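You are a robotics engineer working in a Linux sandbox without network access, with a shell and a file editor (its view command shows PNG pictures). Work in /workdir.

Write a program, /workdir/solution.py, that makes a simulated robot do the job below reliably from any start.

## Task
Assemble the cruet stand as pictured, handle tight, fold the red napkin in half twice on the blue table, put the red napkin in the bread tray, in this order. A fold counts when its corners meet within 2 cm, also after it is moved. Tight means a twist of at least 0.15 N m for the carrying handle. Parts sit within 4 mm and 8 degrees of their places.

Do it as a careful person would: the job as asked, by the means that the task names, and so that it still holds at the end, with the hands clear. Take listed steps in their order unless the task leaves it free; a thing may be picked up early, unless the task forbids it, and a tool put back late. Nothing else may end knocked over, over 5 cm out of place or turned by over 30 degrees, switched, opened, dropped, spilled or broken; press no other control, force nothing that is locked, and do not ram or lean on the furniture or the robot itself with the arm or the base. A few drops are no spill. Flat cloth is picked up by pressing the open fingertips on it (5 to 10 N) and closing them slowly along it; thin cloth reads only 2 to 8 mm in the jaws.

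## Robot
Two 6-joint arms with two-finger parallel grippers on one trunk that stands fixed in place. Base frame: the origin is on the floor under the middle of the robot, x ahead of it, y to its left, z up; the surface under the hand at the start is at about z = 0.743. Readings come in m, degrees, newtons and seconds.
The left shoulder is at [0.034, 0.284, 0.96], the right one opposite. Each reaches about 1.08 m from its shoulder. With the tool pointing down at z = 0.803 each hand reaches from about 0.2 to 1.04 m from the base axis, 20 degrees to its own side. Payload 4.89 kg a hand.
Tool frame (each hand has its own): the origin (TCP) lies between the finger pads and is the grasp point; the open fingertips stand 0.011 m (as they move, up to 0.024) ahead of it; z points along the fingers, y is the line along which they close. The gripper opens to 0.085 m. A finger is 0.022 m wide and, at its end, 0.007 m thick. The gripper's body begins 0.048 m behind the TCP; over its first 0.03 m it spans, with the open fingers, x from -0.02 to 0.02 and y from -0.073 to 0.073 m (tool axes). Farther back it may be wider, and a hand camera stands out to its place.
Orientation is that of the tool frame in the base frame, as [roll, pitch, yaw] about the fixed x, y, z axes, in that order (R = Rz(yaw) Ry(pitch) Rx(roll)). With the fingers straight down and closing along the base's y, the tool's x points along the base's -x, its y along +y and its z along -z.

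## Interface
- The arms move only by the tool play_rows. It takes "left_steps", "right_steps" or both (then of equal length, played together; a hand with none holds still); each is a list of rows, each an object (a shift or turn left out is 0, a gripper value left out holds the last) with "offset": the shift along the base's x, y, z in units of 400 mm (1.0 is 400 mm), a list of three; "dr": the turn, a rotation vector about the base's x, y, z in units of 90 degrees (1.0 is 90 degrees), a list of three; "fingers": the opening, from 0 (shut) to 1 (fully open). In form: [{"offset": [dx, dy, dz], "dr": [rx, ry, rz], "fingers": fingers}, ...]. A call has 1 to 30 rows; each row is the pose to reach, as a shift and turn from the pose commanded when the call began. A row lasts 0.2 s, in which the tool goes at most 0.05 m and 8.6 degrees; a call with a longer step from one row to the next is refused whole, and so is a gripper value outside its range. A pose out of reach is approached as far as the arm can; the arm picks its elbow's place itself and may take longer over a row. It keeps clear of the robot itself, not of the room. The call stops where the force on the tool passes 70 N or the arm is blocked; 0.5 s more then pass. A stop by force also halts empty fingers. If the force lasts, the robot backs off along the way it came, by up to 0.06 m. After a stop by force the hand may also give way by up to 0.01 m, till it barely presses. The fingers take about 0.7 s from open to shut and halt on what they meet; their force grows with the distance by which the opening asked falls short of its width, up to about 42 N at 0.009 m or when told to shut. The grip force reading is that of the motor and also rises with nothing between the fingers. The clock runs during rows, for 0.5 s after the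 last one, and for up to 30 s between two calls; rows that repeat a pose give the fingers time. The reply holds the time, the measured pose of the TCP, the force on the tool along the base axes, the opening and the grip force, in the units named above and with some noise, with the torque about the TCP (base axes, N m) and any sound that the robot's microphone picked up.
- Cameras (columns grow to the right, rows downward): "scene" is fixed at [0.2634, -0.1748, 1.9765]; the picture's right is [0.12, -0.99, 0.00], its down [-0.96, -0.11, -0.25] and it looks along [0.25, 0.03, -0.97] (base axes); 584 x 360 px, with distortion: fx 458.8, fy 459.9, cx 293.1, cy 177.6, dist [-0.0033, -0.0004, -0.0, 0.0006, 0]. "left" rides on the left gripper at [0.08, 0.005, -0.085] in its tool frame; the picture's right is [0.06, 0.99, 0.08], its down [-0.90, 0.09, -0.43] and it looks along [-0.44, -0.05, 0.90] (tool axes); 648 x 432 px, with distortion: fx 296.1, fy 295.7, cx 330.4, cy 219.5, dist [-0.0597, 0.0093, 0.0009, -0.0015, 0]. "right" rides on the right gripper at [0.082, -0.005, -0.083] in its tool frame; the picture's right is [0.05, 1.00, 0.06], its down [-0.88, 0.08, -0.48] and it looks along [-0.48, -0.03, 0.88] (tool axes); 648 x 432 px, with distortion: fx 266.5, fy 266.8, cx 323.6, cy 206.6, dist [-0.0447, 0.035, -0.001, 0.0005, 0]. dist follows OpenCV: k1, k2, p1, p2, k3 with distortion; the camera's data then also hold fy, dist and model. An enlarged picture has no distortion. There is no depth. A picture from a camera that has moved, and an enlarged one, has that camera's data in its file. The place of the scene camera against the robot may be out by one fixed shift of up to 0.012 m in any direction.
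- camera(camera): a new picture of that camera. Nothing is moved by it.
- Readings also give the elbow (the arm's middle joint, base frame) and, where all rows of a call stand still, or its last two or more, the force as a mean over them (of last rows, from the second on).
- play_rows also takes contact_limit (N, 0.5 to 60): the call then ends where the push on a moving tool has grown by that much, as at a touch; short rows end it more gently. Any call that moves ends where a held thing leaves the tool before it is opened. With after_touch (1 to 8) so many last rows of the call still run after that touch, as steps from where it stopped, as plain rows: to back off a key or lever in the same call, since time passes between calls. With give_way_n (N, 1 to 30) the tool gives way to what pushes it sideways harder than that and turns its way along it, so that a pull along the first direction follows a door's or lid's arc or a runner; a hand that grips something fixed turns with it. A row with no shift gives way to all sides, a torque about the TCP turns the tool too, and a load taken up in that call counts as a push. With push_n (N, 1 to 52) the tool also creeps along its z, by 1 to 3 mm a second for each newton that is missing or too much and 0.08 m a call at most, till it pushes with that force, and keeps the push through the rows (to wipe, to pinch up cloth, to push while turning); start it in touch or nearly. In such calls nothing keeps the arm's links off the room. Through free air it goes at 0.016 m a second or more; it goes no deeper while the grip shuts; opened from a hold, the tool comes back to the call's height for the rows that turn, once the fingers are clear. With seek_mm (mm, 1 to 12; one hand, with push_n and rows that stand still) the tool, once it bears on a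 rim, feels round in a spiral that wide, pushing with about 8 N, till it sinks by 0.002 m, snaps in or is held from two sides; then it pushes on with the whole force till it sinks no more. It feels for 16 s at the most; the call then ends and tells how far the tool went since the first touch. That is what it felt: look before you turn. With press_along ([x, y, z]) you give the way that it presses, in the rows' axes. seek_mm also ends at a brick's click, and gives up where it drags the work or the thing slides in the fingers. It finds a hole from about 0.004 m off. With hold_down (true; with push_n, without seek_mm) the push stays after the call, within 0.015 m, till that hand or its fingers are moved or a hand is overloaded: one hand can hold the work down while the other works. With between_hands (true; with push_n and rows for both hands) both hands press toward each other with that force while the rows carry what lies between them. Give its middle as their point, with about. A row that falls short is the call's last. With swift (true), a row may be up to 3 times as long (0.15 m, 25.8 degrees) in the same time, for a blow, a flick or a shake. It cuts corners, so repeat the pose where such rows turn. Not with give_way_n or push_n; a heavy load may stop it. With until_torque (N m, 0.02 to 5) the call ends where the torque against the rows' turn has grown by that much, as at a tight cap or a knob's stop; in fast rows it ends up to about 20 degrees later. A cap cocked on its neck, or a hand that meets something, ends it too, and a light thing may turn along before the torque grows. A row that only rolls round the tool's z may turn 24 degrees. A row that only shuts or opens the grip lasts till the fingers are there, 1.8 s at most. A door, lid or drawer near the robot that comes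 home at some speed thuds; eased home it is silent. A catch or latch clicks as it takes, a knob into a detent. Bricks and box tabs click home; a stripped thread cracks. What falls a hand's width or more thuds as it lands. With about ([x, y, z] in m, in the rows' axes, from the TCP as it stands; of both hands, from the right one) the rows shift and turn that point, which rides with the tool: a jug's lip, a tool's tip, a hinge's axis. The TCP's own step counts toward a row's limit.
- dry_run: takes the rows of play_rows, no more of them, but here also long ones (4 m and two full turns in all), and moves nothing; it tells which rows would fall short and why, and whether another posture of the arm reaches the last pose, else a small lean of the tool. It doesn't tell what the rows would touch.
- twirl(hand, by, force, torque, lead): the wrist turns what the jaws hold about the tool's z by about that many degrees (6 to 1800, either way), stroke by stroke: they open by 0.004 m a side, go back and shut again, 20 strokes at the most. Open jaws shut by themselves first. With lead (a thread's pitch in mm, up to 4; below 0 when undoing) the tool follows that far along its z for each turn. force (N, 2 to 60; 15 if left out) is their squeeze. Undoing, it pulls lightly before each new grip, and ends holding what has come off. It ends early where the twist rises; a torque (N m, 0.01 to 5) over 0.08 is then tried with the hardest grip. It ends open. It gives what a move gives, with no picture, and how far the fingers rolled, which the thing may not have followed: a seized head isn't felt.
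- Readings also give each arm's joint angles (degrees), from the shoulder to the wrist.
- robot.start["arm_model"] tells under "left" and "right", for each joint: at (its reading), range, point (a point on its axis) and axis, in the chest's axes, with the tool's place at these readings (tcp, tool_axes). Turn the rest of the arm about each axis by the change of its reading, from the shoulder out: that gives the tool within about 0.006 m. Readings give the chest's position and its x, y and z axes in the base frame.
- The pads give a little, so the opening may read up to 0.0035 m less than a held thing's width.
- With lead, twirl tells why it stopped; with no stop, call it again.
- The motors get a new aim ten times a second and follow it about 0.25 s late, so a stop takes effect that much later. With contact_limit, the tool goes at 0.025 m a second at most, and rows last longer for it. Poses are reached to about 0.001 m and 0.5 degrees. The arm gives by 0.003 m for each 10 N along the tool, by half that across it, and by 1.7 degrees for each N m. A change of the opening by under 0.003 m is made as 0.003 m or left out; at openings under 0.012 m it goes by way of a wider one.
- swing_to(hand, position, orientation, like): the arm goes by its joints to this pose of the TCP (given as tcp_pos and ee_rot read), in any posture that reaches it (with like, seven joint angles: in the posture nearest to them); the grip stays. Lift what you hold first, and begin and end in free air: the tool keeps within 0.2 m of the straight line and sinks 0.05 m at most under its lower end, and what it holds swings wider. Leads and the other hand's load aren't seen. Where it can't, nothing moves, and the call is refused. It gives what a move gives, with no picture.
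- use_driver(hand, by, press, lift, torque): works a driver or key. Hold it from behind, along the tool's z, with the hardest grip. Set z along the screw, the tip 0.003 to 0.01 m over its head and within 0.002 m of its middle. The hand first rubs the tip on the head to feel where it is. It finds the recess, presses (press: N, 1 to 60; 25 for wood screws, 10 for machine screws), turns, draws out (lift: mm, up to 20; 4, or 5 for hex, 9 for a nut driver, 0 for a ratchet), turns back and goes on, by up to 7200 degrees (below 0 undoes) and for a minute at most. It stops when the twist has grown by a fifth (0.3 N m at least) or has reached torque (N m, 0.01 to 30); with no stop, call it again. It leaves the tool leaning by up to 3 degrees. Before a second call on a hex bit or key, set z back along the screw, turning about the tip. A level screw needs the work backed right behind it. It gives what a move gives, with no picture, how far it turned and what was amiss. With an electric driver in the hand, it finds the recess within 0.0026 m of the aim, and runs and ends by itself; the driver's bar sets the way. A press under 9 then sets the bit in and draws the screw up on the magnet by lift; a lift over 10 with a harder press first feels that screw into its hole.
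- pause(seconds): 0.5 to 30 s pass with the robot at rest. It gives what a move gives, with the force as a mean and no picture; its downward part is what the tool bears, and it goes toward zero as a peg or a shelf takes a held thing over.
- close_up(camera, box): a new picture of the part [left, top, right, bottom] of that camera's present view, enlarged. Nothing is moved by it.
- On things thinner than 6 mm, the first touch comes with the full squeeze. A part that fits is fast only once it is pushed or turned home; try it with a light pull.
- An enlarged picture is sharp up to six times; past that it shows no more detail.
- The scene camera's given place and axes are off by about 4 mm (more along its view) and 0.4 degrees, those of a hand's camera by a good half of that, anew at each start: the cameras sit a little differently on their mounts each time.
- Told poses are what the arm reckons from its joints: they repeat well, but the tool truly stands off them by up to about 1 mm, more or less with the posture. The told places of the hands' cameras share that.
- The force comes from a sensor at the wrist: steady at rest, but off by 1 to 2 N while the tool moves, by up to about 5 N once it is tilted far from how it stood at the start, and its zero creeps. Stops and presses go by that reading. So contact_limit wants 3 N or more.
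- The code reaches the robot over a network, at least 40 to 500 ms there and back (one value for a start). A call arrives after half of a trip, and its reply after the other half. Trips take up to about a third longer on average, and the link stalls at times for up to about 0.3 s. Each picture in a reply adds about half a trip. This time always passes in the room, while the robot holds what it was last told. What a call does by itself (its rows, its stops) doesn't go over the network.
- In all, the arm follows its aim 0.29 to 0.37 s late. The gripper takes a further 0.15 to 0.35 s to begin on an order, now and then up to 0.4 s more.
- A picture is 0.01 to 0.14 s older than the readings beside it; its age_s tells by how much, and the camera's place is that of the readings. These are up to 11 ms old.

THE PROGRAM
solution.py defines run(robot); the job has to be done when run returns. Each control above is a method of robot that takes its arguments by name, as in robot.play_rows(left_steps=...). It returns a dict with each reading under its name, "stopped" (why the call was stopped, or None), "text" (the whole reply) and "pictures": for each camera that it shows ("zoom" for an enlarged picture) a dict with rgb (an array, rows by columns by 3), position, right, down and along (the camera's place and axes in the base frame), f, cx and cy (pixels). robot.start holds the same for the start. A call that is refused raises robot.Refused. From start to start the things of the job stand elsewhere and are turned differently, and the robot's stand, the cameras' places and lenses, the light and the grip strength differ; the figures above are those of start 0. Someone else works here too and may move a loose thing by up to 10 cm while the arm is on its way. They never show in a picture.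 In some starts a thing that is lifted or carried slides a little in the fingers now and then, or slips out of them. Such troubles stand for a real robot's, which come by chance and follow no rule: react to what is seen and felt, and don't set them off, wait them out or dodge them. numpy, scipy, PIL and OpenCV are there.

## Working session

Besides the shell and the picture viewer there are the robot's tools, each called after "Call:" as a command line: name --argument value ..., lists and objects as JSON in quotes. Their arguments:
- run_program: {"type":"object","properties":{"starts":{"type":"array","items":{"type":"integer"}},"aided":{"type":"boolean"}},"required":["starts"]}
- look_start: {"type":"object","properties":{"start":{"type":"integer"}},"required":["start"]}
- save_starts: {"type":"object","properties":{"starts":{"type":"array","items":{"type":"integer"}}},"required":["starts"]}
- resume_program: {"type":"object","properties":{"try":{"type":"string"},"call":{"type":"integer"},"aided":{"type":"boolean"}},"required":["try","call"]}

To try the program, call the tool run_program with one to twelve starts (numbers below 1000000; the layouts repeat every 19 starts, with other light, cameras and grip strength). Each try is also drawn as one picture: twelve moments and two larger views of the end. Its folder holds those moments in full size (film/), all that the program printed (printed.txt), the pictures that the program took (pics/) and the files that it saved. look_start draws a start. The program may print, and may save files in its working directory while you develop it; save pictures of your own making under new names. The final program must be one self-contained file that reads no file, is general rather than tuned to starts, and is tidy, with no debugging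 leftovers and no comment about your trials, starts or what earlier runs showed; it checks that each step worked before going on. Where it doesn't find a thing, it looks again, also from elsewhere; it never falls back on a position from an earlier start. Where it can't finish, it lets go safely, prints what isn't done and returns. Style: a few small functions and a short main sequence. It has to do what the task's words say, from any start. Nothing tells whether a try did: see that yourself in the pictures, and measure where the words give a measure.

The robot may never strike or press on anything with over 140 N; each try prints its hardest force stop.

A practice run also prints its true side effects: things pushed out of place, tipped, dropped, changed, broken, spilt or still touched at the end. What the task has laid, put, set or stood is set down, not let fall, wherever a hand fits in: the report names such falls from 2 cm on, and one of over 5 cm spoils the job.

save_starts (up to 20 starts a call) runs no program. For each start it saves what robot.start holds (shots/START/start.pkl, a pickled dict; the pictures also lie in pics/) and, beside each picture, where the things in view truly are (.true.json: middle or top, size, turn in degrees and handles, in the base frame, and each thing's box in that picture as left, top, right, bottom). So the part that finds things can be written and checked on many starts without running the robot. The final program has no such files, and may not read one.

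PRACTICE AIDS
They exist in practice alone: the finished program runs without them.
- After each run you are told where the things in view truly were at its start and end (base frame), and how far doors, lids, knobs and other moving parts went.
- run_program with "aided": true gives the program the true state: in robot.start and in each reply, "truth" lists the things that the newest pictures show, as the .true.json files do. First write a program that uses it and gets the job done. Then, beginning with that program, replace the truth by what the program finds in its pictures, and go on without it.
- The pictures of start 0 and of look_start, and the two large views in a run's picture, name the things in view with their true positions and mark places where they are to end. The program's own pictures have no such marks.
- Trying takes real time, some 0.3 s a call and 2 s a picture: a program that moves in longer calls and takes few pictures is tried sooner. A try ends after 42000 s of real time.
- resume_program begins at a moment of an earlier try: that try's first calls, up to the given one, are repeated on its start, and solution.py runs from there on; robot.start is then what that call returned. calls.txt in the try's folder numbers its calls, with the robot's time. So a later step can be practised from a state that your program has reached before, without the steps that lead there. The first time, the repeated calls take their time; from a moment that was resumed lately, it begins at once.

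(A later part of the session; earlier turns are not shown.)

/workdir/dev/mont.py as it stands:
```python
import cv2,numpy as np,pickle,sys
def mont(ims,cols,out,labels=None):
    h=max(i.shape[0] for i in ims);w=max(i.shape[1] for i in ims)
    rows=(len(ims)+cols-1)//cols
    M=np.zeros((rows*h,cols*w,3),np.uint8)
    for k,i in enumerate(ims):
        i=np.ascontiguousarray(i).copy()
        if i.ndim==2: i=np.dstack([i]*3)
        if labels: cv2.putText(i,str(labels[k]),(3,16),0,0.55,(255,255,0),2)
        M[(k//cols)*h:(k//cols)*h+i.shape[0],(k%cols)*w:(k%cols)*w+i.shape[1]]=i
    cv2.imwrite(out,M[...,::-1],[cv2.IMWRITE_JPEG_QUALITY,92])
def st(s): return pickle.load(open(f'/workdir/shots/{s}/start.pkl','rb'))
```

View /workdir/v/a.jpg

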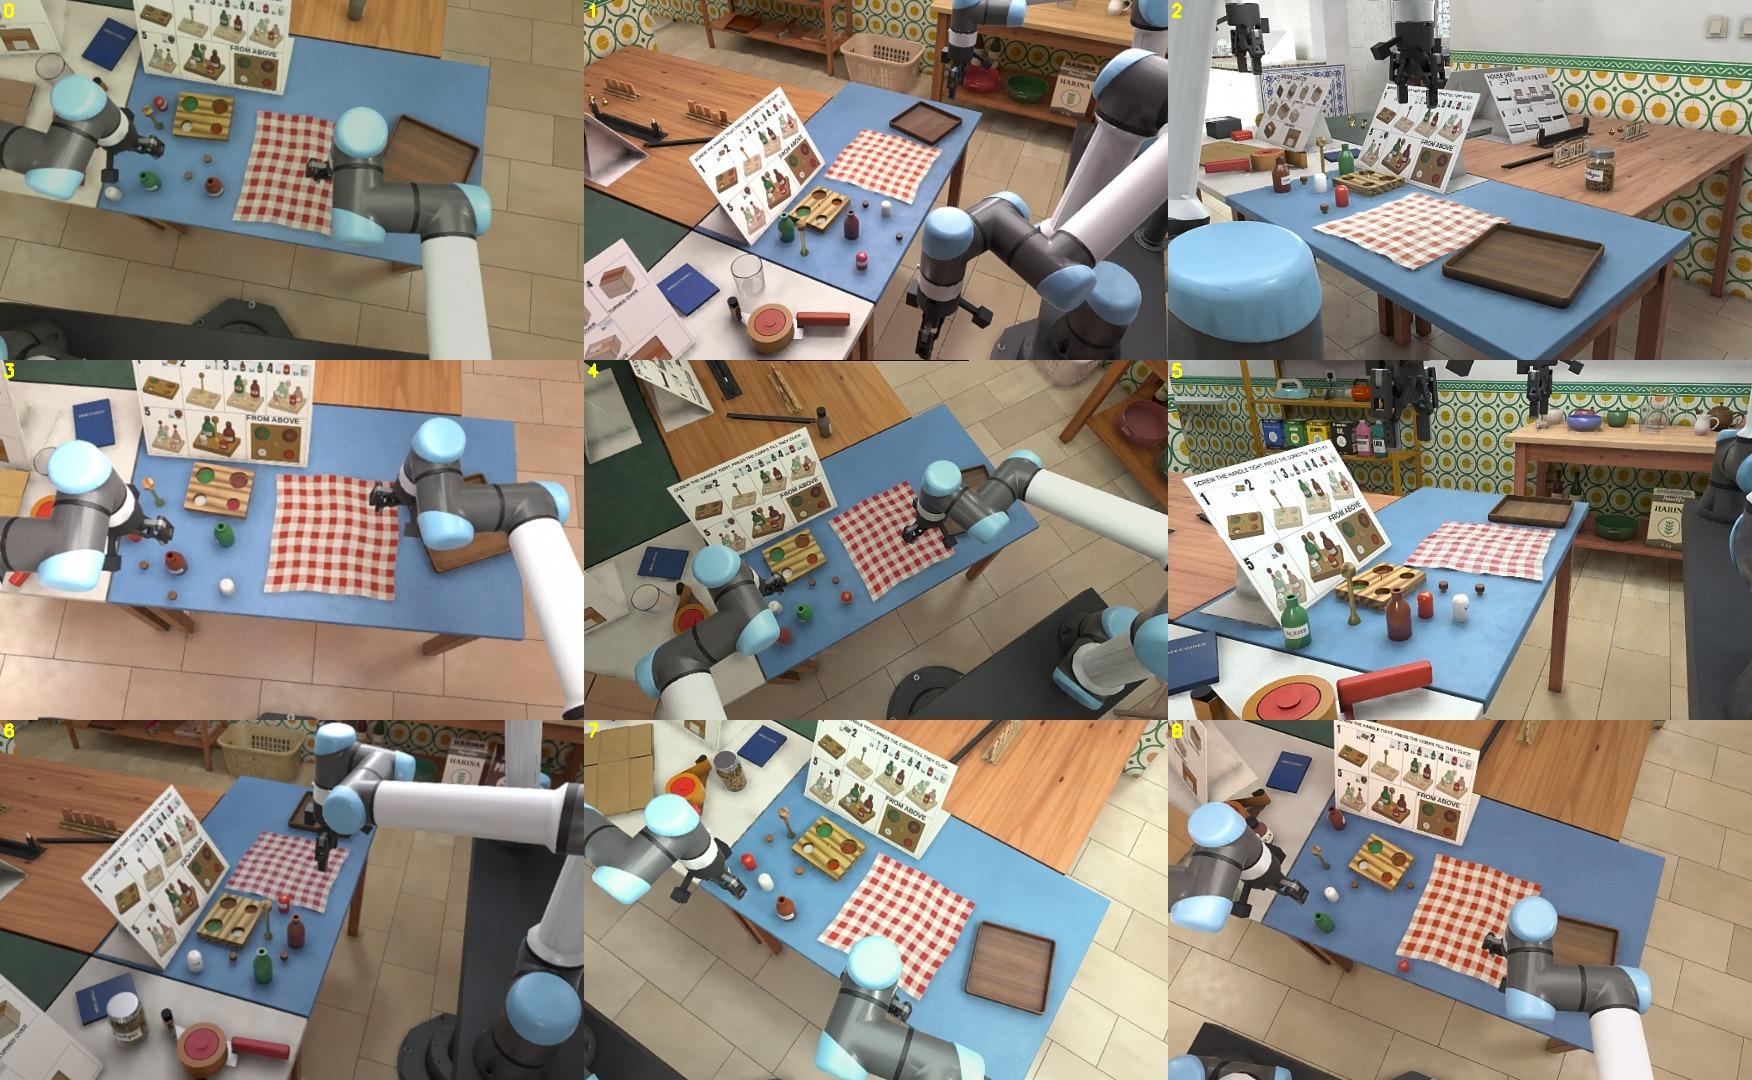

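View /workdir/v/b.jpg

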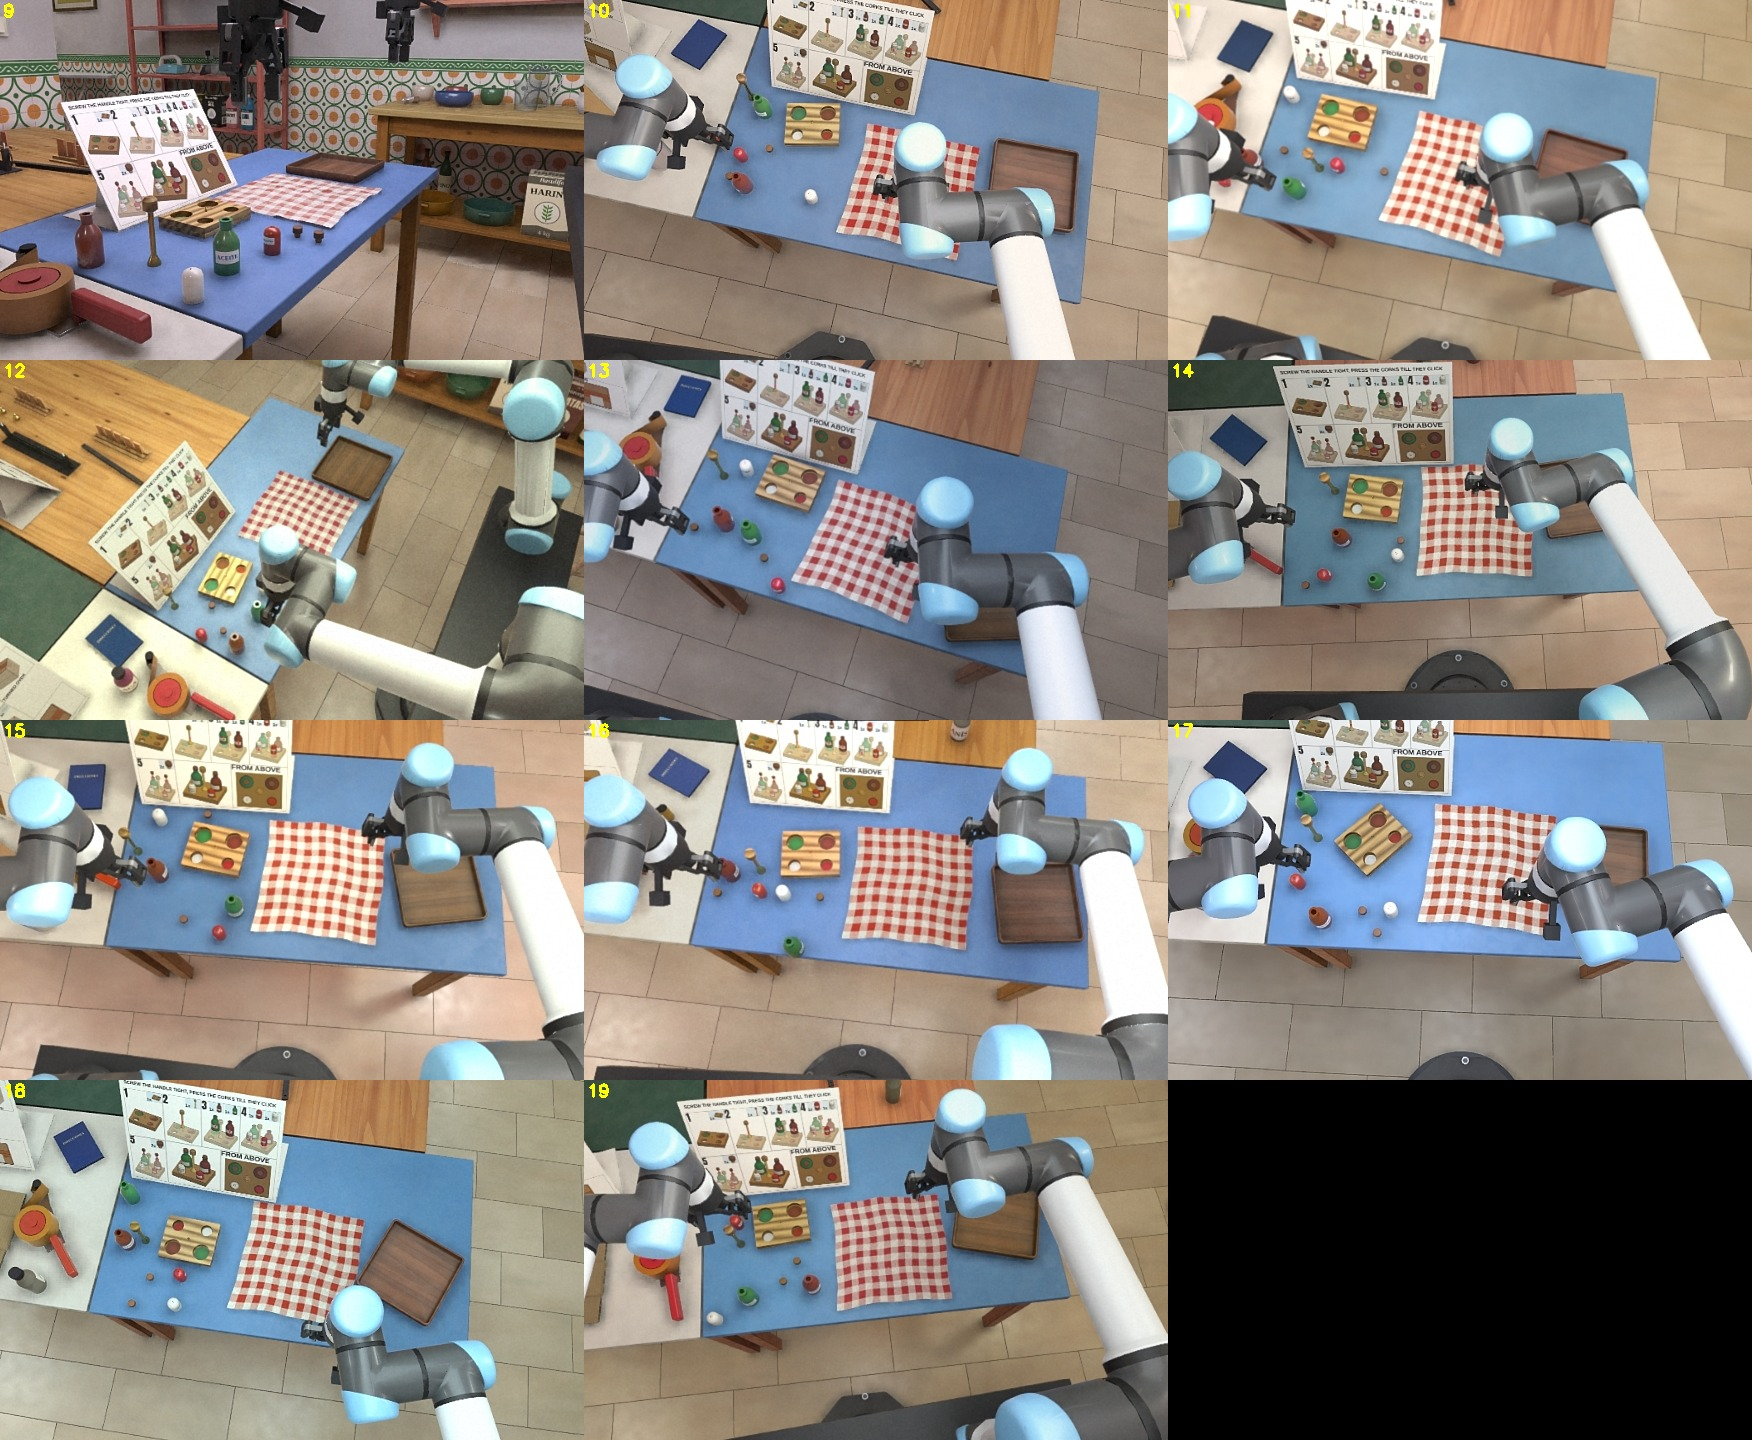

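```bash
cd /workdir; cat >> dev/mont.py <<'E'
import json,glob
def truth(s):
    T={}
    for f in glob.glob(f'/workdir/shots/{s}/pics/*.true.json'):
        for t in json.load(open(f))['things']:
            T[(t['name'],tuple(t.get('centre',t.get('top'))))]=t
    return list(T.values())
E
python3 -c "
import sys;sys.path.insert(0,'dev')
from mont import *
for n in ['cruet stand','red napkin','bread tray','blue table']:
  print(n)
  for s in range(20):
    for t in truth(s):
      if t['name']==n: print(s,t.get('centre',t.get('top')),t.get('size',''),t.get('yaw',''),[c[:2] for c in t.get('corners',[])] or '')
names=set()
for s in range(20):
    T=truth(s); d=st(s)
    print(s,' '.join('%s(%.2f,%.2f)'%(t['name'][:3],*t['centre'][:2]) for t in sorted(T,key=lambda t:t['name']) if t['name'] in ['oil cruet','vinegar cruet','salt pot','paprika pot','cork stopper','carrying handle']), d['left_tcp_pos'],d['right_tcp_pos'])
    for t in T: names.add((t['name'],tuple(t.get('size',[])),t.get('tilt')))
print(sorted(names,key=str))
"
cat > solution.py <<'E'
def run(robot):
    robot.close_up(camera="scene", box=[0,70,230,260])
    robot.close_up(camera="scene", box=[100,190,220,300])
    robot.close_up(camera="scene", box=[200,200,330,290])
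    robot.close_up(camera="scene", box=[160,190,270,260])
E
```

```text
cruet stand
0 [0.725, 0.13, 0.761] [0.156, 0.128, 0.037] -89.0 
1 [0.857, 0.208, 0.753] [0.157, 0.13, 0.037] -96.0 
2 [0.687, 0.37, 0.769] [0.163, 0.134, 0.039] -83.0 
3 [0.766, 0.242, 0.765] [0.162, 0.133, 0.038] -93.0 
4 [0.763, 0.178, 0.757] [0.168, 0.139, 0.04] -92.0 
5 [0.75, 0.205, 0.767] [0.148, 0.122, 0.035] -96.0 
6 [0.8, 0.176, 0.758] [0.17, 0.14, 0.04] -91.0 
7 [0.879, 0.213, 0.77] [0.173, 0.143, 0.041] -95.0 
8 [0.744, 0.331, 0.762] [0.15, 0.124, 0.036] -98.0 
9 [0.83, 0.075, 0.75] [0.149, 0.123, 0.035] -95.0 
10 [0.787, 0.09, 0.765] [0.151, 0.124, 0.036] -83.0 
11 [0.721, 0.424, 0.764] [0.158, 0.131, 0.038] -88.0 
12 [0.822, 0.183, 0.75] [0.15, 0.124, 0.036] -82.0 
13 [0.808, 0.219, 0.758] [0.162, 0.133, 0.038] -96.0 
14 [0.693, 0.246, 0.749] [0.156, 0.129, 0.037] -97.0 
15 [0.712, 0.246, 0.754] [0.158, 0.13, 0.037] -95.0 
16 [0.73, 0.119, 0.759] [0.158, 0.13, 0.037] -86.0 
17 [0.787, 0.253, 0.756] [0.156, 0.129, 0.037] -45.0 
18 [0.811, 0.261, 0.753] [0.15, 0.123, 0.036] 86.0 
19 [0.725, 0.13, 0.761] [0.156, 0.128, 0.037] -89.0 
red napkin
0 [0.599, -0.171, 0.743]   [[0.443, 0.006], [0.425, -0.316], [0.747, -0.342], [0.765, -0.019]]
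1 [0.766, -0.105, 0.735]   [[0.603, 0.066], [0.597, -0.256], [0.92, -0.269], [0.926, 0.054]]
2 [0.599, 0.043, 0.75]   [[0.414, 0.189], [0.454, -0.131], [0.775, -0.097], [0.735, 0.223]]
3 [0.681, -0.067, 0.747]   [[0.509, 0.095], [0.521, -0.228], [0.844, -0.222], [0.832, 0.101]]
4 [0.659, -0.136, 0.737]   [[0.499, 0.037], [0.488, -0.285], [0.811, -0.302], [0.821, 0.021]]
5 [0.632, -0.091, 0.75]   [[0.447, 0.056], [0.486, -0.265], [0.808, -0.232], [0.768, 0.089]]
6 [0.723, -0.11, 0.738]   [[0.56, 0.061], [0.554, -0.262], [0.877, -0.274], [0.882, 0.049]]
7 [0.798, -0.083, 0.75]   [[0.628, 0.081], [0.635, -0.242], [0.959, -0.241], [0.951, 0.082]]
8 [0.683, 0.025, 0.744]   [[0.509, 0.185], [0.525, -0.138], [0.847, -0.129], [0.832, 0.194]]
9 [0.743, -0.179, 0.732]   [[0.583, -0.005], [0.571, -0.328], [0.894, -0.346], [0.906, -0.023]]
10 [0.64, -0.206, 0.748]   [[0.492, -0.022], [0.459, -0.343], [0.78, -0.383], [0.813, -0.062]]
11 [0.649, 0.08, 0.746]   [[0.478, -0.069], [0.8, -0.087], [0.812, 0.236], [0.489, 0.254]]
12 [0.73, -0.146, 0.732]   [[0.556, 0.014], [0.571, -0.309], [0.894, -0.3], [0.879, 0.023]]
13 [0.679, -0.047, 0.739]   [[0.494, -0.18], [0.814, -0.228], [0.855, 0.093], [0.536, 0.141]]
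14 [0.633, -0.048, 0.731]   [[0.465, -0.2], [0.788, -0.212], [0.793, 0.111], [0.47, 0.123]]
15 [0.666, -0.047, 0.735]   [[0.5, -0.202], [0.823, -0.209], [0.823, 0.115], [0.5, 0.121]]
16 [0.658, -0.156, 0.741]   [[0.5, 0.02], [0.484, -0.303], [0.807, -0.325], [0.822, -0.002]]
17 [0.724, -0.051, 0.738]   [[0.544, -0.19], [0.865, -0.226], [0.894, 0.096], [0.573, 0.132]]
18 [0.792, -0.049, 0.736]   [[0.617, -0.193], [0.938, -0.22], [0.958, 0.103], [0.637, 0.129]]
19 [0.599, -0.171, 0.743]   [[0.443, 0.006], [0.425, -0.316], [0.747, -0.342], [0.765, -0.019]]
bread tray
0 [0.647, -0.499, 0.756] [0.242, 0.242, 0.026] -109.0 
2 [0.628, -0.26, 0.762] [0.242, 0.242, 0.025] -73.0 
3 [0.745, -0.386, 0.758] [0.223, 0.223, 0.024] -66.0 
4 [0.629, -0.435, 0.749] [0.232, 0.232, 0.024] -106.0 
5 [0.589, -0.397, 0.762] [0.227, 0.227, 0.025] -87.0 
6 [0.686, -0.439, 0.751] [0.232, 0.232, 0.026] -91.0 
8 [0.662, -0.266, 0.757] [0.239, 0.239, 0.026] -83.0 
9 [0.755, -0.467, 0.745] [0.225, 0.225, 0.025] -94.0 
11 [0.729, -0.218, 0.758] [0.225, 0.225, 0.025] -92.0 
12 [0.659, -0.434, 0.745] [0.233, 0.233, 0.025] -91.0 
13 [0.607, -0.363, 0.752] [0.224, 0.224, 0.026] -75.0 
14 [0.696, -0.346, 0.743] [0.225, 0.225, 0.024] -82.0 
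15 [0.684, -0.354, 0.747] [0.219, 0.219, 0.023] -77.0 
16 [0.618, -0.486, 0.754] [0.217, 0.217, 0.027] -86.0 
17 [0.724, -0.34, 0.75] [0.222, 0.222, 0.024] -94.0 
19 [0.647, -0.499, 0.756] [0.242, 0.242, 0.026] -109.0 
blue table
0 [0.711, -0.152, 0.743] [1.01, 0.595] -93.0 
1 [0.85, -0.074, 0.735] [1.01, 0.595] -92.0 
2 [0.686, 0.08, 0.749] [1.01, 0.595] -87.0 
3 [0.76, -0.032, 0.746] [1.01, 0.595] -89.0 
4 [0.747, -0.099, 0.737] [1.01, 0.595] -93.0 
5 [0.746, -0.065, 0.749] [1.01, 0.595] -89.0 
6 [0.807, -0.11, 0.738] [1.01, 0.595] -90.0 
7 [0.879, -0.045, 0.75] [1.01, 0.595] -91.0 
8 [0.763, 0.064, 0.744] [1.01, 0.595] -90.0 
9 [0.825, -0.15, 0.732] [1.01, 0.595] -93.0 
10 [0.745, -0.177, 0.747] [1.01, 0.595] -95.0 
11 [0.751, 0.111, 0.745] [1.01, 0.595] -87.0 
12 [0.836, -0.12, 0.732] [1.01, 0.595] -91.0 
13 [0.776, -0.018, 0.738] [1.01, 0.595] -94.0 
14 [0.713, -0.01, 0.731] [1.01, 0.595] -88.0 
15 [0.749, -0.012, 0.735] [1.01, 0.595] -88.0 
16 [0.74, -0.119, 0.74] [1.01, 0.595] -94.0 
17 [0.806, -0.015, 0.738] [1.01, 0.595] -91.0 
18 [0.878, -0.014, 0.736] [1.01, 0.595] -91.0 
19 [0.711, -0.152, 0.743] [1.01, 0.595] -93.0 
0 car(0.69,0.26) cor(0.60,0.10) cor(0.55,0.14) oil(0.52,0.24) pap(0.74,0.26) sal(0.47,0.34) vin(0.52,0.06) [0.5252, 0.1959, 1.0265] [0.5008, -0.2507, 1.0749]
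1 car(0.82,0.38) cor(0.73,0.13) cor(0.58,0.22) oil(0.89,0.34) pap(0.65,0.36) sal(0.66,0.14) vin(0.72,0.26) [0.3627, 0.6453, 0.9873] [0.546, -0.1275, 1.0719]
2 car(0.63,0.53) cor(0.49,0.27) cor(0.56,0.52) oil(0.70,0.52) pap(0.55,0.28) sal(0.56,0.43) vin(0.49,0.51) [0.4084, 0.4336, 1.0992] [0.5599, -0.0247, 1.0513]
3 car(0.72,0.40) cor(0.47,0.32) cor(0.54,0.40) oil(0.64,0.21) pap(0.62,0.44) sal(0.51,0.18) vin(0.55,0.32) [0.5149, 0.3116, 1.0819] [0.6536, -0.1898, 1.0045]
4 car(0.83,0.33) cor(0.66,0.17) cor(0.62,0.10) oil(0.58,0.24) pap(0.55,0.10) sal(0.65,0.31) vin(0.55,0.33) [0.5903, 0.2945, 1.0381] [0.5381, -0.1572, 0.9961]
5 car(0.73,0.34) cor(0.63,0.17) cor(0.55,0.15) oil(0.78,0.43) pap(0.62,0.27) sal(0.55,0.25) vin(0.63,0.34) [0.585, 0.3506, 1.0944] [0.5301, -0.1822, 1.0773]
6 car(0.68,0.19) cor(0.74,0.30) cor(0.61,0.26) oil(0.65,0.33) pap(0.68,0.08) sal(0.83,0.35) vin(0.60,0.19) [0.5288, 0.1861, 1.0593] [0.6756, -0.3278, 1.0731]
7 car(0.86,0.34) cor(0.81,0.39) cor(0.77,0.24) oil(0.64,0.43) pap(0.71,0.38) sal(0.69,0.30) vin(0.65,0.20) [0.5659, 0.254, 1.0298] [0.5327, -0.1743, 1.0534]
8 car(0.68,0.48) cor(0.71,0.22) cor(0.65,0.37) oil(0.51,0.40) pap(0.48,0.14) sal(0.60,0.42) vin(0.82,0.51) [0.4867, 0.3897, 1.0736] [0.5479, -0.1181, 0.9962]
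9 car(0.79,0.28) cor(0.58,0.06) cor(0.63,0.06) oil(0.66,0.24) pap(0.63,0.15) sal(0.65,0.34) vin(0.88,0.33) [0.6012, 0.2472, 1.0194] [0.535, -0.2611, 1.0652]
10 car(0.85,0.28) cor(0.70,0.20) cor(0.61,0.29) oil(0.81,0.24) pap(0.67,0.27) sal(0.57,0.06) vin(0.59,0.24) [0.5959, 0.257, 1.0267] [0.5249, -0.1964, 1.0462]
11 car(0.58,0.45) cor(0.60,0.55) cor(0.61,0.28) oil(0.51,0.48) pap(0.60,0.40) sal(0.76,0.59) vin(0.55,0.62) [0.4422, 0.457, 1.0918] [0.56, -0.0028, 1.0334]
12 car(0.91,0.34) cor(0.81,0.28) cor(0.73,0.34) oil(0.67,0.24) pap(0.78,0.38) sal(0.69,0.17) vin(0.67,0.36) [0.5539, 0.2939, 1.0247] [0.6992, -0.2841, 1.0248]
13 car(0.79,0.42) cor(0.58,0.23) cor(0.62,0.44) oil(0.63,0.28) pap(0.51,0.16) sal(0.82,0.35) vin(0.65,0.36) [0.5135, 0.3763, 1.0384] [0.5348, -0.1683, 1.0819]
14 car(0.72,0.36) cor(0.57,0.17) cor(0.45,0.43) oil(0.45,0.23) pap(0.47,0.37) sal(0.53,0.17) vin(0.57,0.33) [0.5421, 0.4105, 1.0694] [0.6362, -0.0812, 0.98]
15 car(0.69,0.46) cor(0.51,0.30) cor(0.81,0.29) oil(0.55,0.17) pap(0.48,0.20) sal(0.79,0.42) vin(0.63,0.39) [0.4862, 0.3502, 1.0862] [0.6616, -0.1887, 1.0083]
16 car(0.68,0.25) cor(0.61,0.09) cor(0.61,0.36) oil(0.47,0.14) pap(0.61,0.24) sal(0.61,0.18) vin(0.66,0.33) [0.5348, 0.2845, 1.0906] [0.6742, -0.3189, 0.9946]
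17 car(0.79,0.40) cor(0.60,0.27) cor(0.54,0.23) oil(0.87,0.43) pap(0.67,0.44) sal(0.60,0.20) vin(0.57,0.37) [0.6164, 0.3903, 1.0259] [0.5483, -0.1164, 1.0608]
18 car(0.80,0.39) cor(0.69,0.35) cor(0.61,0.39) oil(0.93,0.45) pap(0.71,0.27) sal(0.62,0.27) vin(0.78,0.44) [0.3542, 0.6674, 1.0133] [0.5409, -0.147, 1.0633]
19 car(0.69,0.26) cor(0.60,0.10) cor(0.55,0.14) oil(0.52,0.24) pap(0.74,0.26) sal(0.47,0.34) vin(0.52,0.06) [0.6049, 0.1993, 1.0939] [0.6006, -0.2657, 1.0783]
[('blue table', (1.01, 0.595), None), ('bread tray inside', (0.195, 0.195), None), ('bread tray inside', (0.199, 0.199), None), ('bread tray inside', (0.202, 0.202), None), ('bread tray inside', (0.205, 0.205), None), ('bread tray inside', (0.208, 0.208), None), ('bread tray inside', (0.209, 0.209), None), ('bread tray inside', (0.21, 0.21), None), ('bread tray inside', (0.211, 0.211), None), ('bread tray inside', (0.212, 0.212), None), ('bread tray inside', (0.216, 0.216), None), ('bread tray inside', (0.217, 0.217), None), ('bread tray inside', (0.223, 0.223), None), ('bread tray inside', (0.226, 0.226), None), ('bread tray', (0.217, 0.217, 0.027), 0), ('bread tray', (0.219, 0.219, 0.023), 0), ('bread tray', (0.222, 0.222, 0.024), 0), ('bread tray', (0.223, 0.223, 0.024), 0), ('bread tray', (0.224, 0.224, 0.026), 0), ('bread tray', (0.225, 0.225, 0.024), 0), ('bread tray', (0.225, 0.225, 0.025), 0), ('bread tray', (0.227, 0.227, 0.025), 0), ('bread tray', (0.232, 0.232, 0.024), 0), ('bread tray', (0.232, 0.232, 0.026), 0), ('bread tray', (0.233, 0.233, 0.025), 0), ('bread tray', (0.239, 0.239, 0.026), 0), ('bread tray', (0.242, 0.242, 0.025), 0), ('bread tray', (0.242, 0.242, 0.026), 0), ('carrying handle', (0.025, 0.025, 0.118), 0), ('carrying handle', (0.025, 0.025, 0.119), 0), ('carrying handle', (0.025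, 0.025, 0.12), 0), ('carrying handle', (0.025, 0.025, 0.121), 0), ('carrying handle', (0.026, 0.026, 0.124), 0), ('carrying handle', (0.026, 0.026, 0.125), 0), ('carrying handle', (0.027, 0.027, 0.126), 0), ('carrying handle', (0.027, 0.027, 0.127), 0), ('carrying handle', (0.027, 0.027, 0.129), 0), ('carrying handle', (0.027, 0.027, 0.13), 0), ('carrying handle', (0.028, 0.028, 0.135), 0), ('carrying handle', (0.029, 0.029, 0.136), 0), ('carrying handle', (0.029, 0.029, 0.138), 0), ('cork stopper', (0.019, 0.019, 0.021), 0), ('cork stopper', (0.02, 0.02, 0.021), 0), ('cork stopper', (0.02, 0.02, 0.022), 0), ('cork stopper', (0.021, 0.021, 0.022), 0), ('cork stopper', (0.021, 0.021, 0.023), 0), ('cork stopper', (0.022, 0.022, 0.024), 0), ('cork stopper', (0.023, 0.023, 0.025), 0), ('craft bottle', (0.052, 0.052, 0.111), 0), ('cruet leaflet', (0.414, 0.19, 0.261), 0), ('cruet leaflet', (0.428, 0.196, 0.27), 0), ('cruet leaflet', (0.439, 0.201, 0.277), 0), ('cruet stand', (0.148, 0.122, 0.035), 0), ('cruet stand', (0.149, 0.123, 0.035), 0), ('cruet stand', (0.15, 0.123, 0.036), 0), ('cruet stand', (0.15, 0.124, 0.036), 0), ('cruet stand', (0.151, 0.124, 0.036), 0), ('cruet stand', (0.156, 0.128, 0.037), 0), ('cruet stand', (0.156, 0.129, 0.037), 0), ('cruet stand', (0.157, 0.13, 0.037), 0), ('cruet stand', (0.158, 0.13, 0.037), 0), ('cruet stand', (0.158, 0.131, 0.038), 0), ('cruet stand', (0.162, 0.133, 0.038), 0), ('cruet stand', (0.163, 0.134, 0.039), 0), ('cruet stand', (0.168, 0.139, 0.04), 0), ('cruet stand', (0.17, 0.14, 0.04), 0), ('cruet stand', (0.173, 0.143, 0.041), 0), ('fig jar', (0.084, 0.084, 0.13), 0), ('oil cruet', (0.043, 0.043, 0.089), 0), ('oil cruet', (0.044, 0.044, 0.089), 0), ('oil cruet', (0.044, 0.044, 0.09), 0), ('oil cruet', (0.044, 0.044, 0.091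), 0), ('oil cruet', (0.046, 0.046, 0.093), 0), ('oil cruet', (0.046, 0.046, 0.094), 0), ('oil cruet', (0.046, 0.046, 0.095), 0), ('oil cruet', (0.047, 0.047, 0.097), 0), ('oil cruet', (0.048, 0.048, 0.097), 0), ('oil cruet', (0.048, 0.048, 0.098), 0), ('oil cruet', (0.049, 0.049, 0.101), 0), ('oil cruet', (0.05, 0.05, 0.102), 0), ('oil cruet', (0.051, 0.051, 0.104), 0), ('paprika pot', (0.03, 0.03, 0.049), 0), ('paprika pot', (0.031, 0.031, 0.049), 0), ('paprika pot', (0.031, 0.031, 0.05), 0), ('paprika pot', (0.032, 0.032, 0.052), 0), ('paprika pot', (0.033, 0.033, 0.052), 0), ('paprika pot', (0.033, 0.033, 0.054), 0), ('paprika pot', (0.034, 0.034, 0.054), 0), ('paprika pot', (0.035, 0.035, 0.056), 0), ('paprika pot', (0.036, 0.036, 0.057), 0), ('red napkin', (), None), ('red tape gun', (0.307, 0.125, 0.058), 0), ('salt pot', (0.03, 0.03, 0.049), 0), ('salt pot', (0.031, 0.031, 0.049), 0), ('salt pot', (0.031, 0.031, 0.05), 0), ('salt pot', (0.032, 0.032, 0.052), 0), ('salt pot', (0.033, 0.033, 0.052), 0), ('salt pot', (0.033, 0.033, 0.054), 0), ('salt pot', (0.034, 0.034, 0.054), 0), ('salt pot', (0.035, 0.035, 0.056), 0), ('salt pot', (0.036, 0.036, 0.057), 0), ('syrup bottle', (0.05, 0.05, 0.131), 0), ('tumbler', (0.08, 0.078, 0.092), 0), ('vinegar cruet', (0.043, 0.043, 0.089), 0), ('vinegar cruet', (0.044, 0.044, 0.089), 0), ('vinegar cruet', (0.044, 0.044, 0.09), 0), ('vinegar cruet', (0.044, 0.044, 0.091), 0), ('vinegar cruet', (0.046, 0.046, 0.093), 0), ('vinegar cruet', (0.046, 0.046, 0.094), 0), ('vinegar cruet', (0.046, 0.046, 0.095), 0), ('vinegar cruet', (0.047, 0.047, 0.097), 0), ('vinegar cruet', (0.048, 0.048, 0.097), 0), ('vinegar cruet', (0.048, 0.048, 0.098), 0), ('vinegar cruet', (0.049, 0.049, 0.101), 0), ('vinegar cruet', (0.05, 0.05, 0.102), 0),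 ('vinegar cruet', (0.051, 0.051, 0.104), 0)]
```

Call:
run_program --starts '[5]' --aided true

```text
start 5: the program ran to its end; ended at 1 s after 4 calls; force stops 0; side effects: none; picture: runs/002_start5/film.png
truly, at the start (base frame, m): cruet stand middle [0.75, 0.205, 0.767], turned -96.0 degrees; oil cruet middle [0.78, 0.426, 0.794], turned -137.0 degrees; vinegar cruet middle [0.63, 0.343, 0.794], turned 48.0 degrees; salt pot middle [0.553, 0.254, 0.774], turned -87.0 degrees; paprika pot middle [0.619, 0.266, 0.774], turned 90.0 degrees; cork stopper middle [0.628, 0.167, 0.76], turned 133.0 degrees; cork stopper middle [0.554, 0.151, 0.76], turned 64.0 degrees; carrying handle middle [0.73, 0.335, 0.808], turned -51.0 degrees; red napkin middle [0.632, -0.091, 0.75], its own corners [[0.447, 0.056, 0.75], [0.486, -0.265, 0.75], [0.808, -0.232, 0.75], [0.768, 0.089, 0.75]], 100% lying open; blue table top [0.746, -0.065, 0.749], turned -89.0 degrees; bread tray inside top [0.589, -0.397, 0.754], turned -87.0 degrees; bread tray middle [0.589, -0.397, 0.762], turned -87.0 degrees; red tape gun middle [0.617, 0.566, 0.778], turned 42.0 degrees
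truly, at the end (base frame, m): cruet stand middle [0.75, 0.205, 0.767], turned -96.0 degrees; oil cruet middle [0.78, 0.426, 0.794], turned -137.0 degrees; vinegar cruet middle [0.63, 0.343, 0.794], turned 48.0 degrees; salt pot middle [0.553, 0.254, 0.774], turned -87.0 degrees; paprika pot middle [0.619, 0.266, 0.774], turned 90.0 degrees; cork stopper middle [0.628, 0.167, 0.76], turned 133.0 degrees; cork stopper middle [0.554, 0.151, 0.76], turned 64.0 degrees; carrying handle middle [0.73, 0.335, 0.808], turned -51.0 degrees; red napkin middle [0.632, -0.091, 0.75], its own corners [[0.447, 0.056, 0.75], [0.486, -0.265, 0.75], [0.808, -0.232, 0.75], [0.768, 0.089, 0.75]], 100% lying open; blue table top [0.746, -0.065, 0.749], turned -89.0 degrees; bread tray inside top [0.589, -0.397, 0.754], turned -87.0 degrees; bread tray middle [0.589, -0.397, 0.762], turned -87.0 degrees; red tape gun middle [0.617, 0.566, 0.778], turned 42.0 degrees
```

```bash
cd /workdir; ls -R runs/002_start5; cat runs/002_start5/calls.txt; python3 -c "
import sys;sys.path.insert(0,'dev')
from mont import *
fs=sorted(glob.glob('runs/002_start5/pics/*zoom*.png'))
ims=[cv2.imread(f)[...,::-1] for f in fs];print([i.shape for i in ims])
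mont(ims,2,'v/a.jpg')"; cat runs/002_start5/pics/*zoom.json
```

```text
runs/002_start5:
calls.txt
film
film.png
pics
printed.txt
solution.py

runs/002_start5/film:
00_0s.png
01_0s.png
02_0s.png
03_0s.png
04_0s.png
05_0s.png
06_1s.png
07_1s.png
08_1s.png
09_1s.png
10_1s.png
11_1s.png

runs/002_start5/pics:
000_left.json
000_left.png
000_right.json
000_right.png
000_scene.json
000_scene.png
001_zoom.json
001_zoom.png
002_zoom.json
002_zoom.png
003_zoom.json
003_zoom.png
004_zoom.json
004_zoom.png
1 0.1 s close_up
2 0.4 s close_up
3 0.6 s close_up
4 0.9 s close_up
[(359, 584, 3), (359, 584, 3), (359, 584, 3), (359, 584, 3)]
{"position": [0.2441, 0.946, 1.1972], "right": [-0.9279, -0.3729, 0.0], "down": [-0.1425, 0.3545, -0.9241], "along": [0.3446, -0.8575, -0.3821], "f": 891.2, "cx": 577.2, "cy": 222.3, "age_s": 0.038}{"position": [0.2441, 0.946, 1.1972], "right": [-0.9279, -0.3729, 0.0], "down": [-0.1425, 0.3545, -0.9241], "along": [0.3446, -0.8575, -0.3821], "f": 1538.1, "cx": 762.4, "cy": -8.0, "age_s": 0.022}{"position": [0.2441, 0.946, 1.1972], "right": [-0.9279, -0.3729, 0.0], "down": [-0.1425, 0.3545, -0.9241], "along": [0.3446, -0.8575, -0.3821], "f": 1876.9, "cx": 447.7, "cy": -49.5, "age_s": 0.03}{"position": [0.2441, 0.946, 1.1972], "right": [-0.9279, -0.3729, 0.0], "down": [-0.1425, 0.3545, -0.9241], "along": [0.3446, -0.8575, -0.3821], "f": 2415.7, "cx": 749.3, "cy": -12.5, "age_s": 0.047}
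```

View /workdir/v/a.jpg

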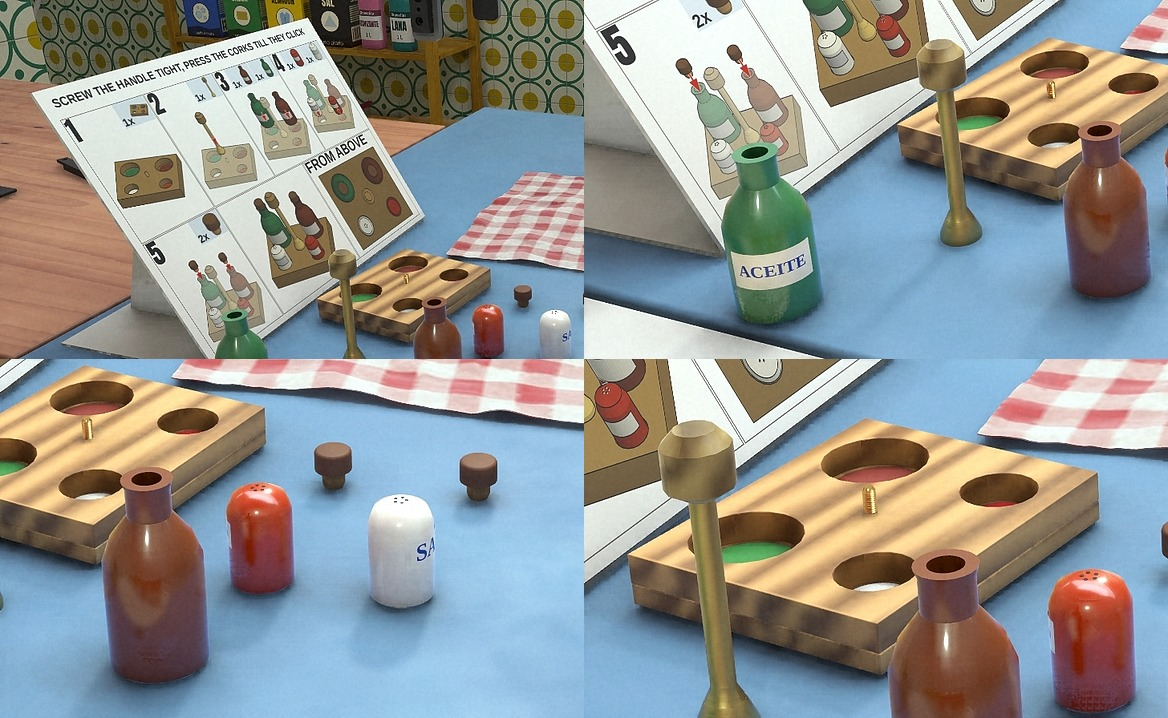

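```bash
cd /workdir; cat > solution.py <<'E'
def run(robot):
    robot.close_up(camera="scene", box=[100,0,295,115])
    robot.close_up(camera="scene", box=[105,10,200,68])
    robot.close_up(camera="scene", box=[195,10,290,68])
    robot.close_up(camera="scene", box=[125,58,210,110])
    robot.close_up(camera="scene", box=[170,58,250,110])
    robot.close_up(camera="scene", box=[215,58,295,110])
    print(robot.start["truth"])
    print([a for a in dir(robot) if not a.startswith("_")])
E
```

```text
(no output)
```

Call:
run_program --starts '[14]' --aided true

```text
start 14: the program ran to its end; ended at 2 s after 6 calls; force stops 0; side effects: none; picture: runs/003_start14/film.png
truly, at the start (base frame, m): cruet stand middle [0.693, 0.246, 0.749], turned -97.0 degrees; oil cruet middle [0.452, 0.228, 0.777], turned -63.0 degrees; vinegar cruet middle [0.575, 0.329, 0.777], turned -81.0 degrees; salt pot middle [0.526, 0.174, 0.756], turned -92.0 degrees; paprika pot middle [0.471, 0.374, 0.756], turned 50.0 degrees; cork stopper middle [0.569, 0.167, 0.742], turned -152.0 degrees; cork stopper middle [0.446, 0.427, 0.742], turned 109.0 degrees; carrying handle middle [0.722, 0.362, 0.793], turned -68.0 degrees; red napkin middle [0.633, -0.048, 0.731], its own corners [[0.47, 0.123, 0.731], [0.465, -0.2, 0.731], [0.788, -0.212, 0.731], [0.793, 0.111, 0.731]], 100% lying open; blue table top [0.713, -0.01, 0.731], turned -88.0 degrees; bread tray inside top [0.696, -0.346, 0.735], turned -82.0 degrees; bread tray middle [0.696, -0.346, 0.743], turned -82.0 degrees; red tape gun middle [0.546, 0.634, 0.76], turned 59.0 degrees; cruet leaflet middle [0.899, 0.236, 0.869], turned -89.0 degrees
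truly, at the end (base frame, m): cruet stand middle [0.693, 0.246, 0.749], turned -97.0 degrees; oil cruet middle [0.452, 0.228, 0.777], turned -63.0 degrees; vinegar cruet middle [0.575, 0.329, 0.777], turned -81.0 degrees; salt pot middle [0.526, 0.174, 0.756], turned -92.0 degrees; paprika pot middle [0.471, 0.374, 0.756], turned 50.0 degrees; cork stopper middle [0.569, 0.167, 0.742], turned -152.0 degrees; cork stopper middle [0.446, 0.427, 0.742], turned 109.0 degrees; carrying handle middle [0.722, 0.362, 0.793], turned -68.0 degrees; red napkin middle [0.633, -0.048, 0.731], its own corners [[0.47, 0.123, 0.731], [0.465, -0.2, 0.731], [0.788, -0.212, 0.731], [0.793, 0.111, 0.731]], 100% lying open; blue table top [0.713, -0.01, 0.731], turned -88.0 degrees; bread tray inside top [0.696, -0.346, 0.735], turned -82.0 degrees; bread tray middle [0.696, -0.346, 0.743], turned -82.0 degrees; red tape gun middle [0.546, 0.634, 0.76], turned 59.0 degrees; cruet leaflet middle [0.899, 0.236, 0.869], turned -89.0 degrees
[{'name': 'cruet stand', 'centre': [0.693, 0.246, 0.749], 'size': [0.156, 0.129, 0.037], 'yaw': -97.0, 'tilt': 0, 'foot_top_z': [0.731, 0.768]}, {'name': 'oil cruet', 'centre': [0.452, 0.228, 0.777], 'size': [0.046, 0.046, 0.093], 'yaw': -63.0, 'tilt': 0, 'foot_top_z': [0.731, 0.824]}, {'name': 'vinegar cruet', 'centre': [0.575, 0.329, 0.777], 'size': [0.046, 0.046, 0.093], 'yaw': -81.0, 'tilt': 0, 'foot_top_z': [0.731, 0.824]}, {'name': 'salt pot', 'centre': [0.526, 0.174, 0.756], 'size': [0.032, 0.032, 0.052], 'yaw': -92.0, 'tilt': 0, 'foot_top_z': [0.731, 0.782]}, {'name': 'paprika pot', 'centre': [0.471, 0.374, 0.756], 'size': [0.032, 0.032, 0.052], 'yaw': 50.0, 'tilt': 0, 'foot_top_z': [0.731, 0.782]}, {'name': 'cork stopper', 'centre': [0.569, 0.167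, 0.742], 'size': [0.02, 0.02, 0.022], 'yaw': -152.0, 'tilt': 0, 'foot_top_z': [0.731, 0.753]}, {'name': 'cork stopper', 'centre': [0.446, 0.427, 0.742], 'size': [0.02, 0.02, 0.022], 'yaw': 109.0, 'tilt': 0, 'foot_top_z': [0.731, 0.753]}, {'name': 'carrying handle', 'centre': [0.722, 0.362, 0.793], 'size': [0.026, 0.026, 0.125], 'yaw': -68.0, 'tilt': 0, 'foot_top_z': [0.731, 0.855]}, {'name': 'red napkin', 'centre': [0.633, -0.048, 0.731], 'corners': [[0.465, -0.2, 0.731], [0.788, -0.212, 0.731], [0.793, 0.111, 0.731], [0.47, 0.123, 0.731]], 'top_z': 0.733, 'own_corners': [[0.47, 0.123, 0.731], [0.465, -0.2, 0.731], [0.788, -0.212, 0.731], [0.793, 0.111, 0.731]], 'lies_open': 1.0}, {'name': 'blue table', 'top': [0.713, -0.01, 0.731], 'size': [1.01, 0.595], 'yaw': -88.0}, {'name': 'bread tray inside', 'top': [0.696, -0.346, 0.735], 'size': [0.21, 0.21], 'yaw': -82.0}, {'name': 'bread tray', 'centre': [0.696, -0.346, 0.743], 'size': [0.225, 0.225, 0.024], 'yaw': -82.0, 'tilt': 0, 'foot_top_z': [0.731, 0.755]}, {'name': 'red tape gun', 'centre': [0.546, 0.634, 0.76], 'size': [0.307, 0.125, 0.058], 'yaw': 59.0, 'tilt': 0, 'foot_top_z': [0.731, 0.789], 'handles': [[0.512, 0.545, 0.76]]}, {'name': 'cruet leaflet', 'centre': [0.899, 0.236, 0.869], 'size': [0.439, 0.201, 0.277], 'yaw': -89.0, 'tilt': 0, 'foot_top_z': [0.731, 1.008]}]
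['Refused', 'start']
```

```bash
cd /workdir; d=$(ls -d runs/* | tail -1); cat $d/printed.txt | tail -1;  python3 -c "
import sys;sys.path.insert(0,'dev')
from mont import *
fs=sorted(glob.glob('$d/pics/*zoom*.png'))
ims=[cv2.resize(cv2.imread(f)[...,::-1],None,fx=1.4,fy=1.4,interpolation=cv2.INTER_CUBIC) for f in fs];print([i.shape for i in ims])
mont(ims,2,'v/a.jpg')"
```

```text
['Refused', 'start']
[(503, 818, 3), (503, 818, 3), (503, 818, 3), (503, 818, 3), (503, 818, 3), (503, 818, 3)]
```

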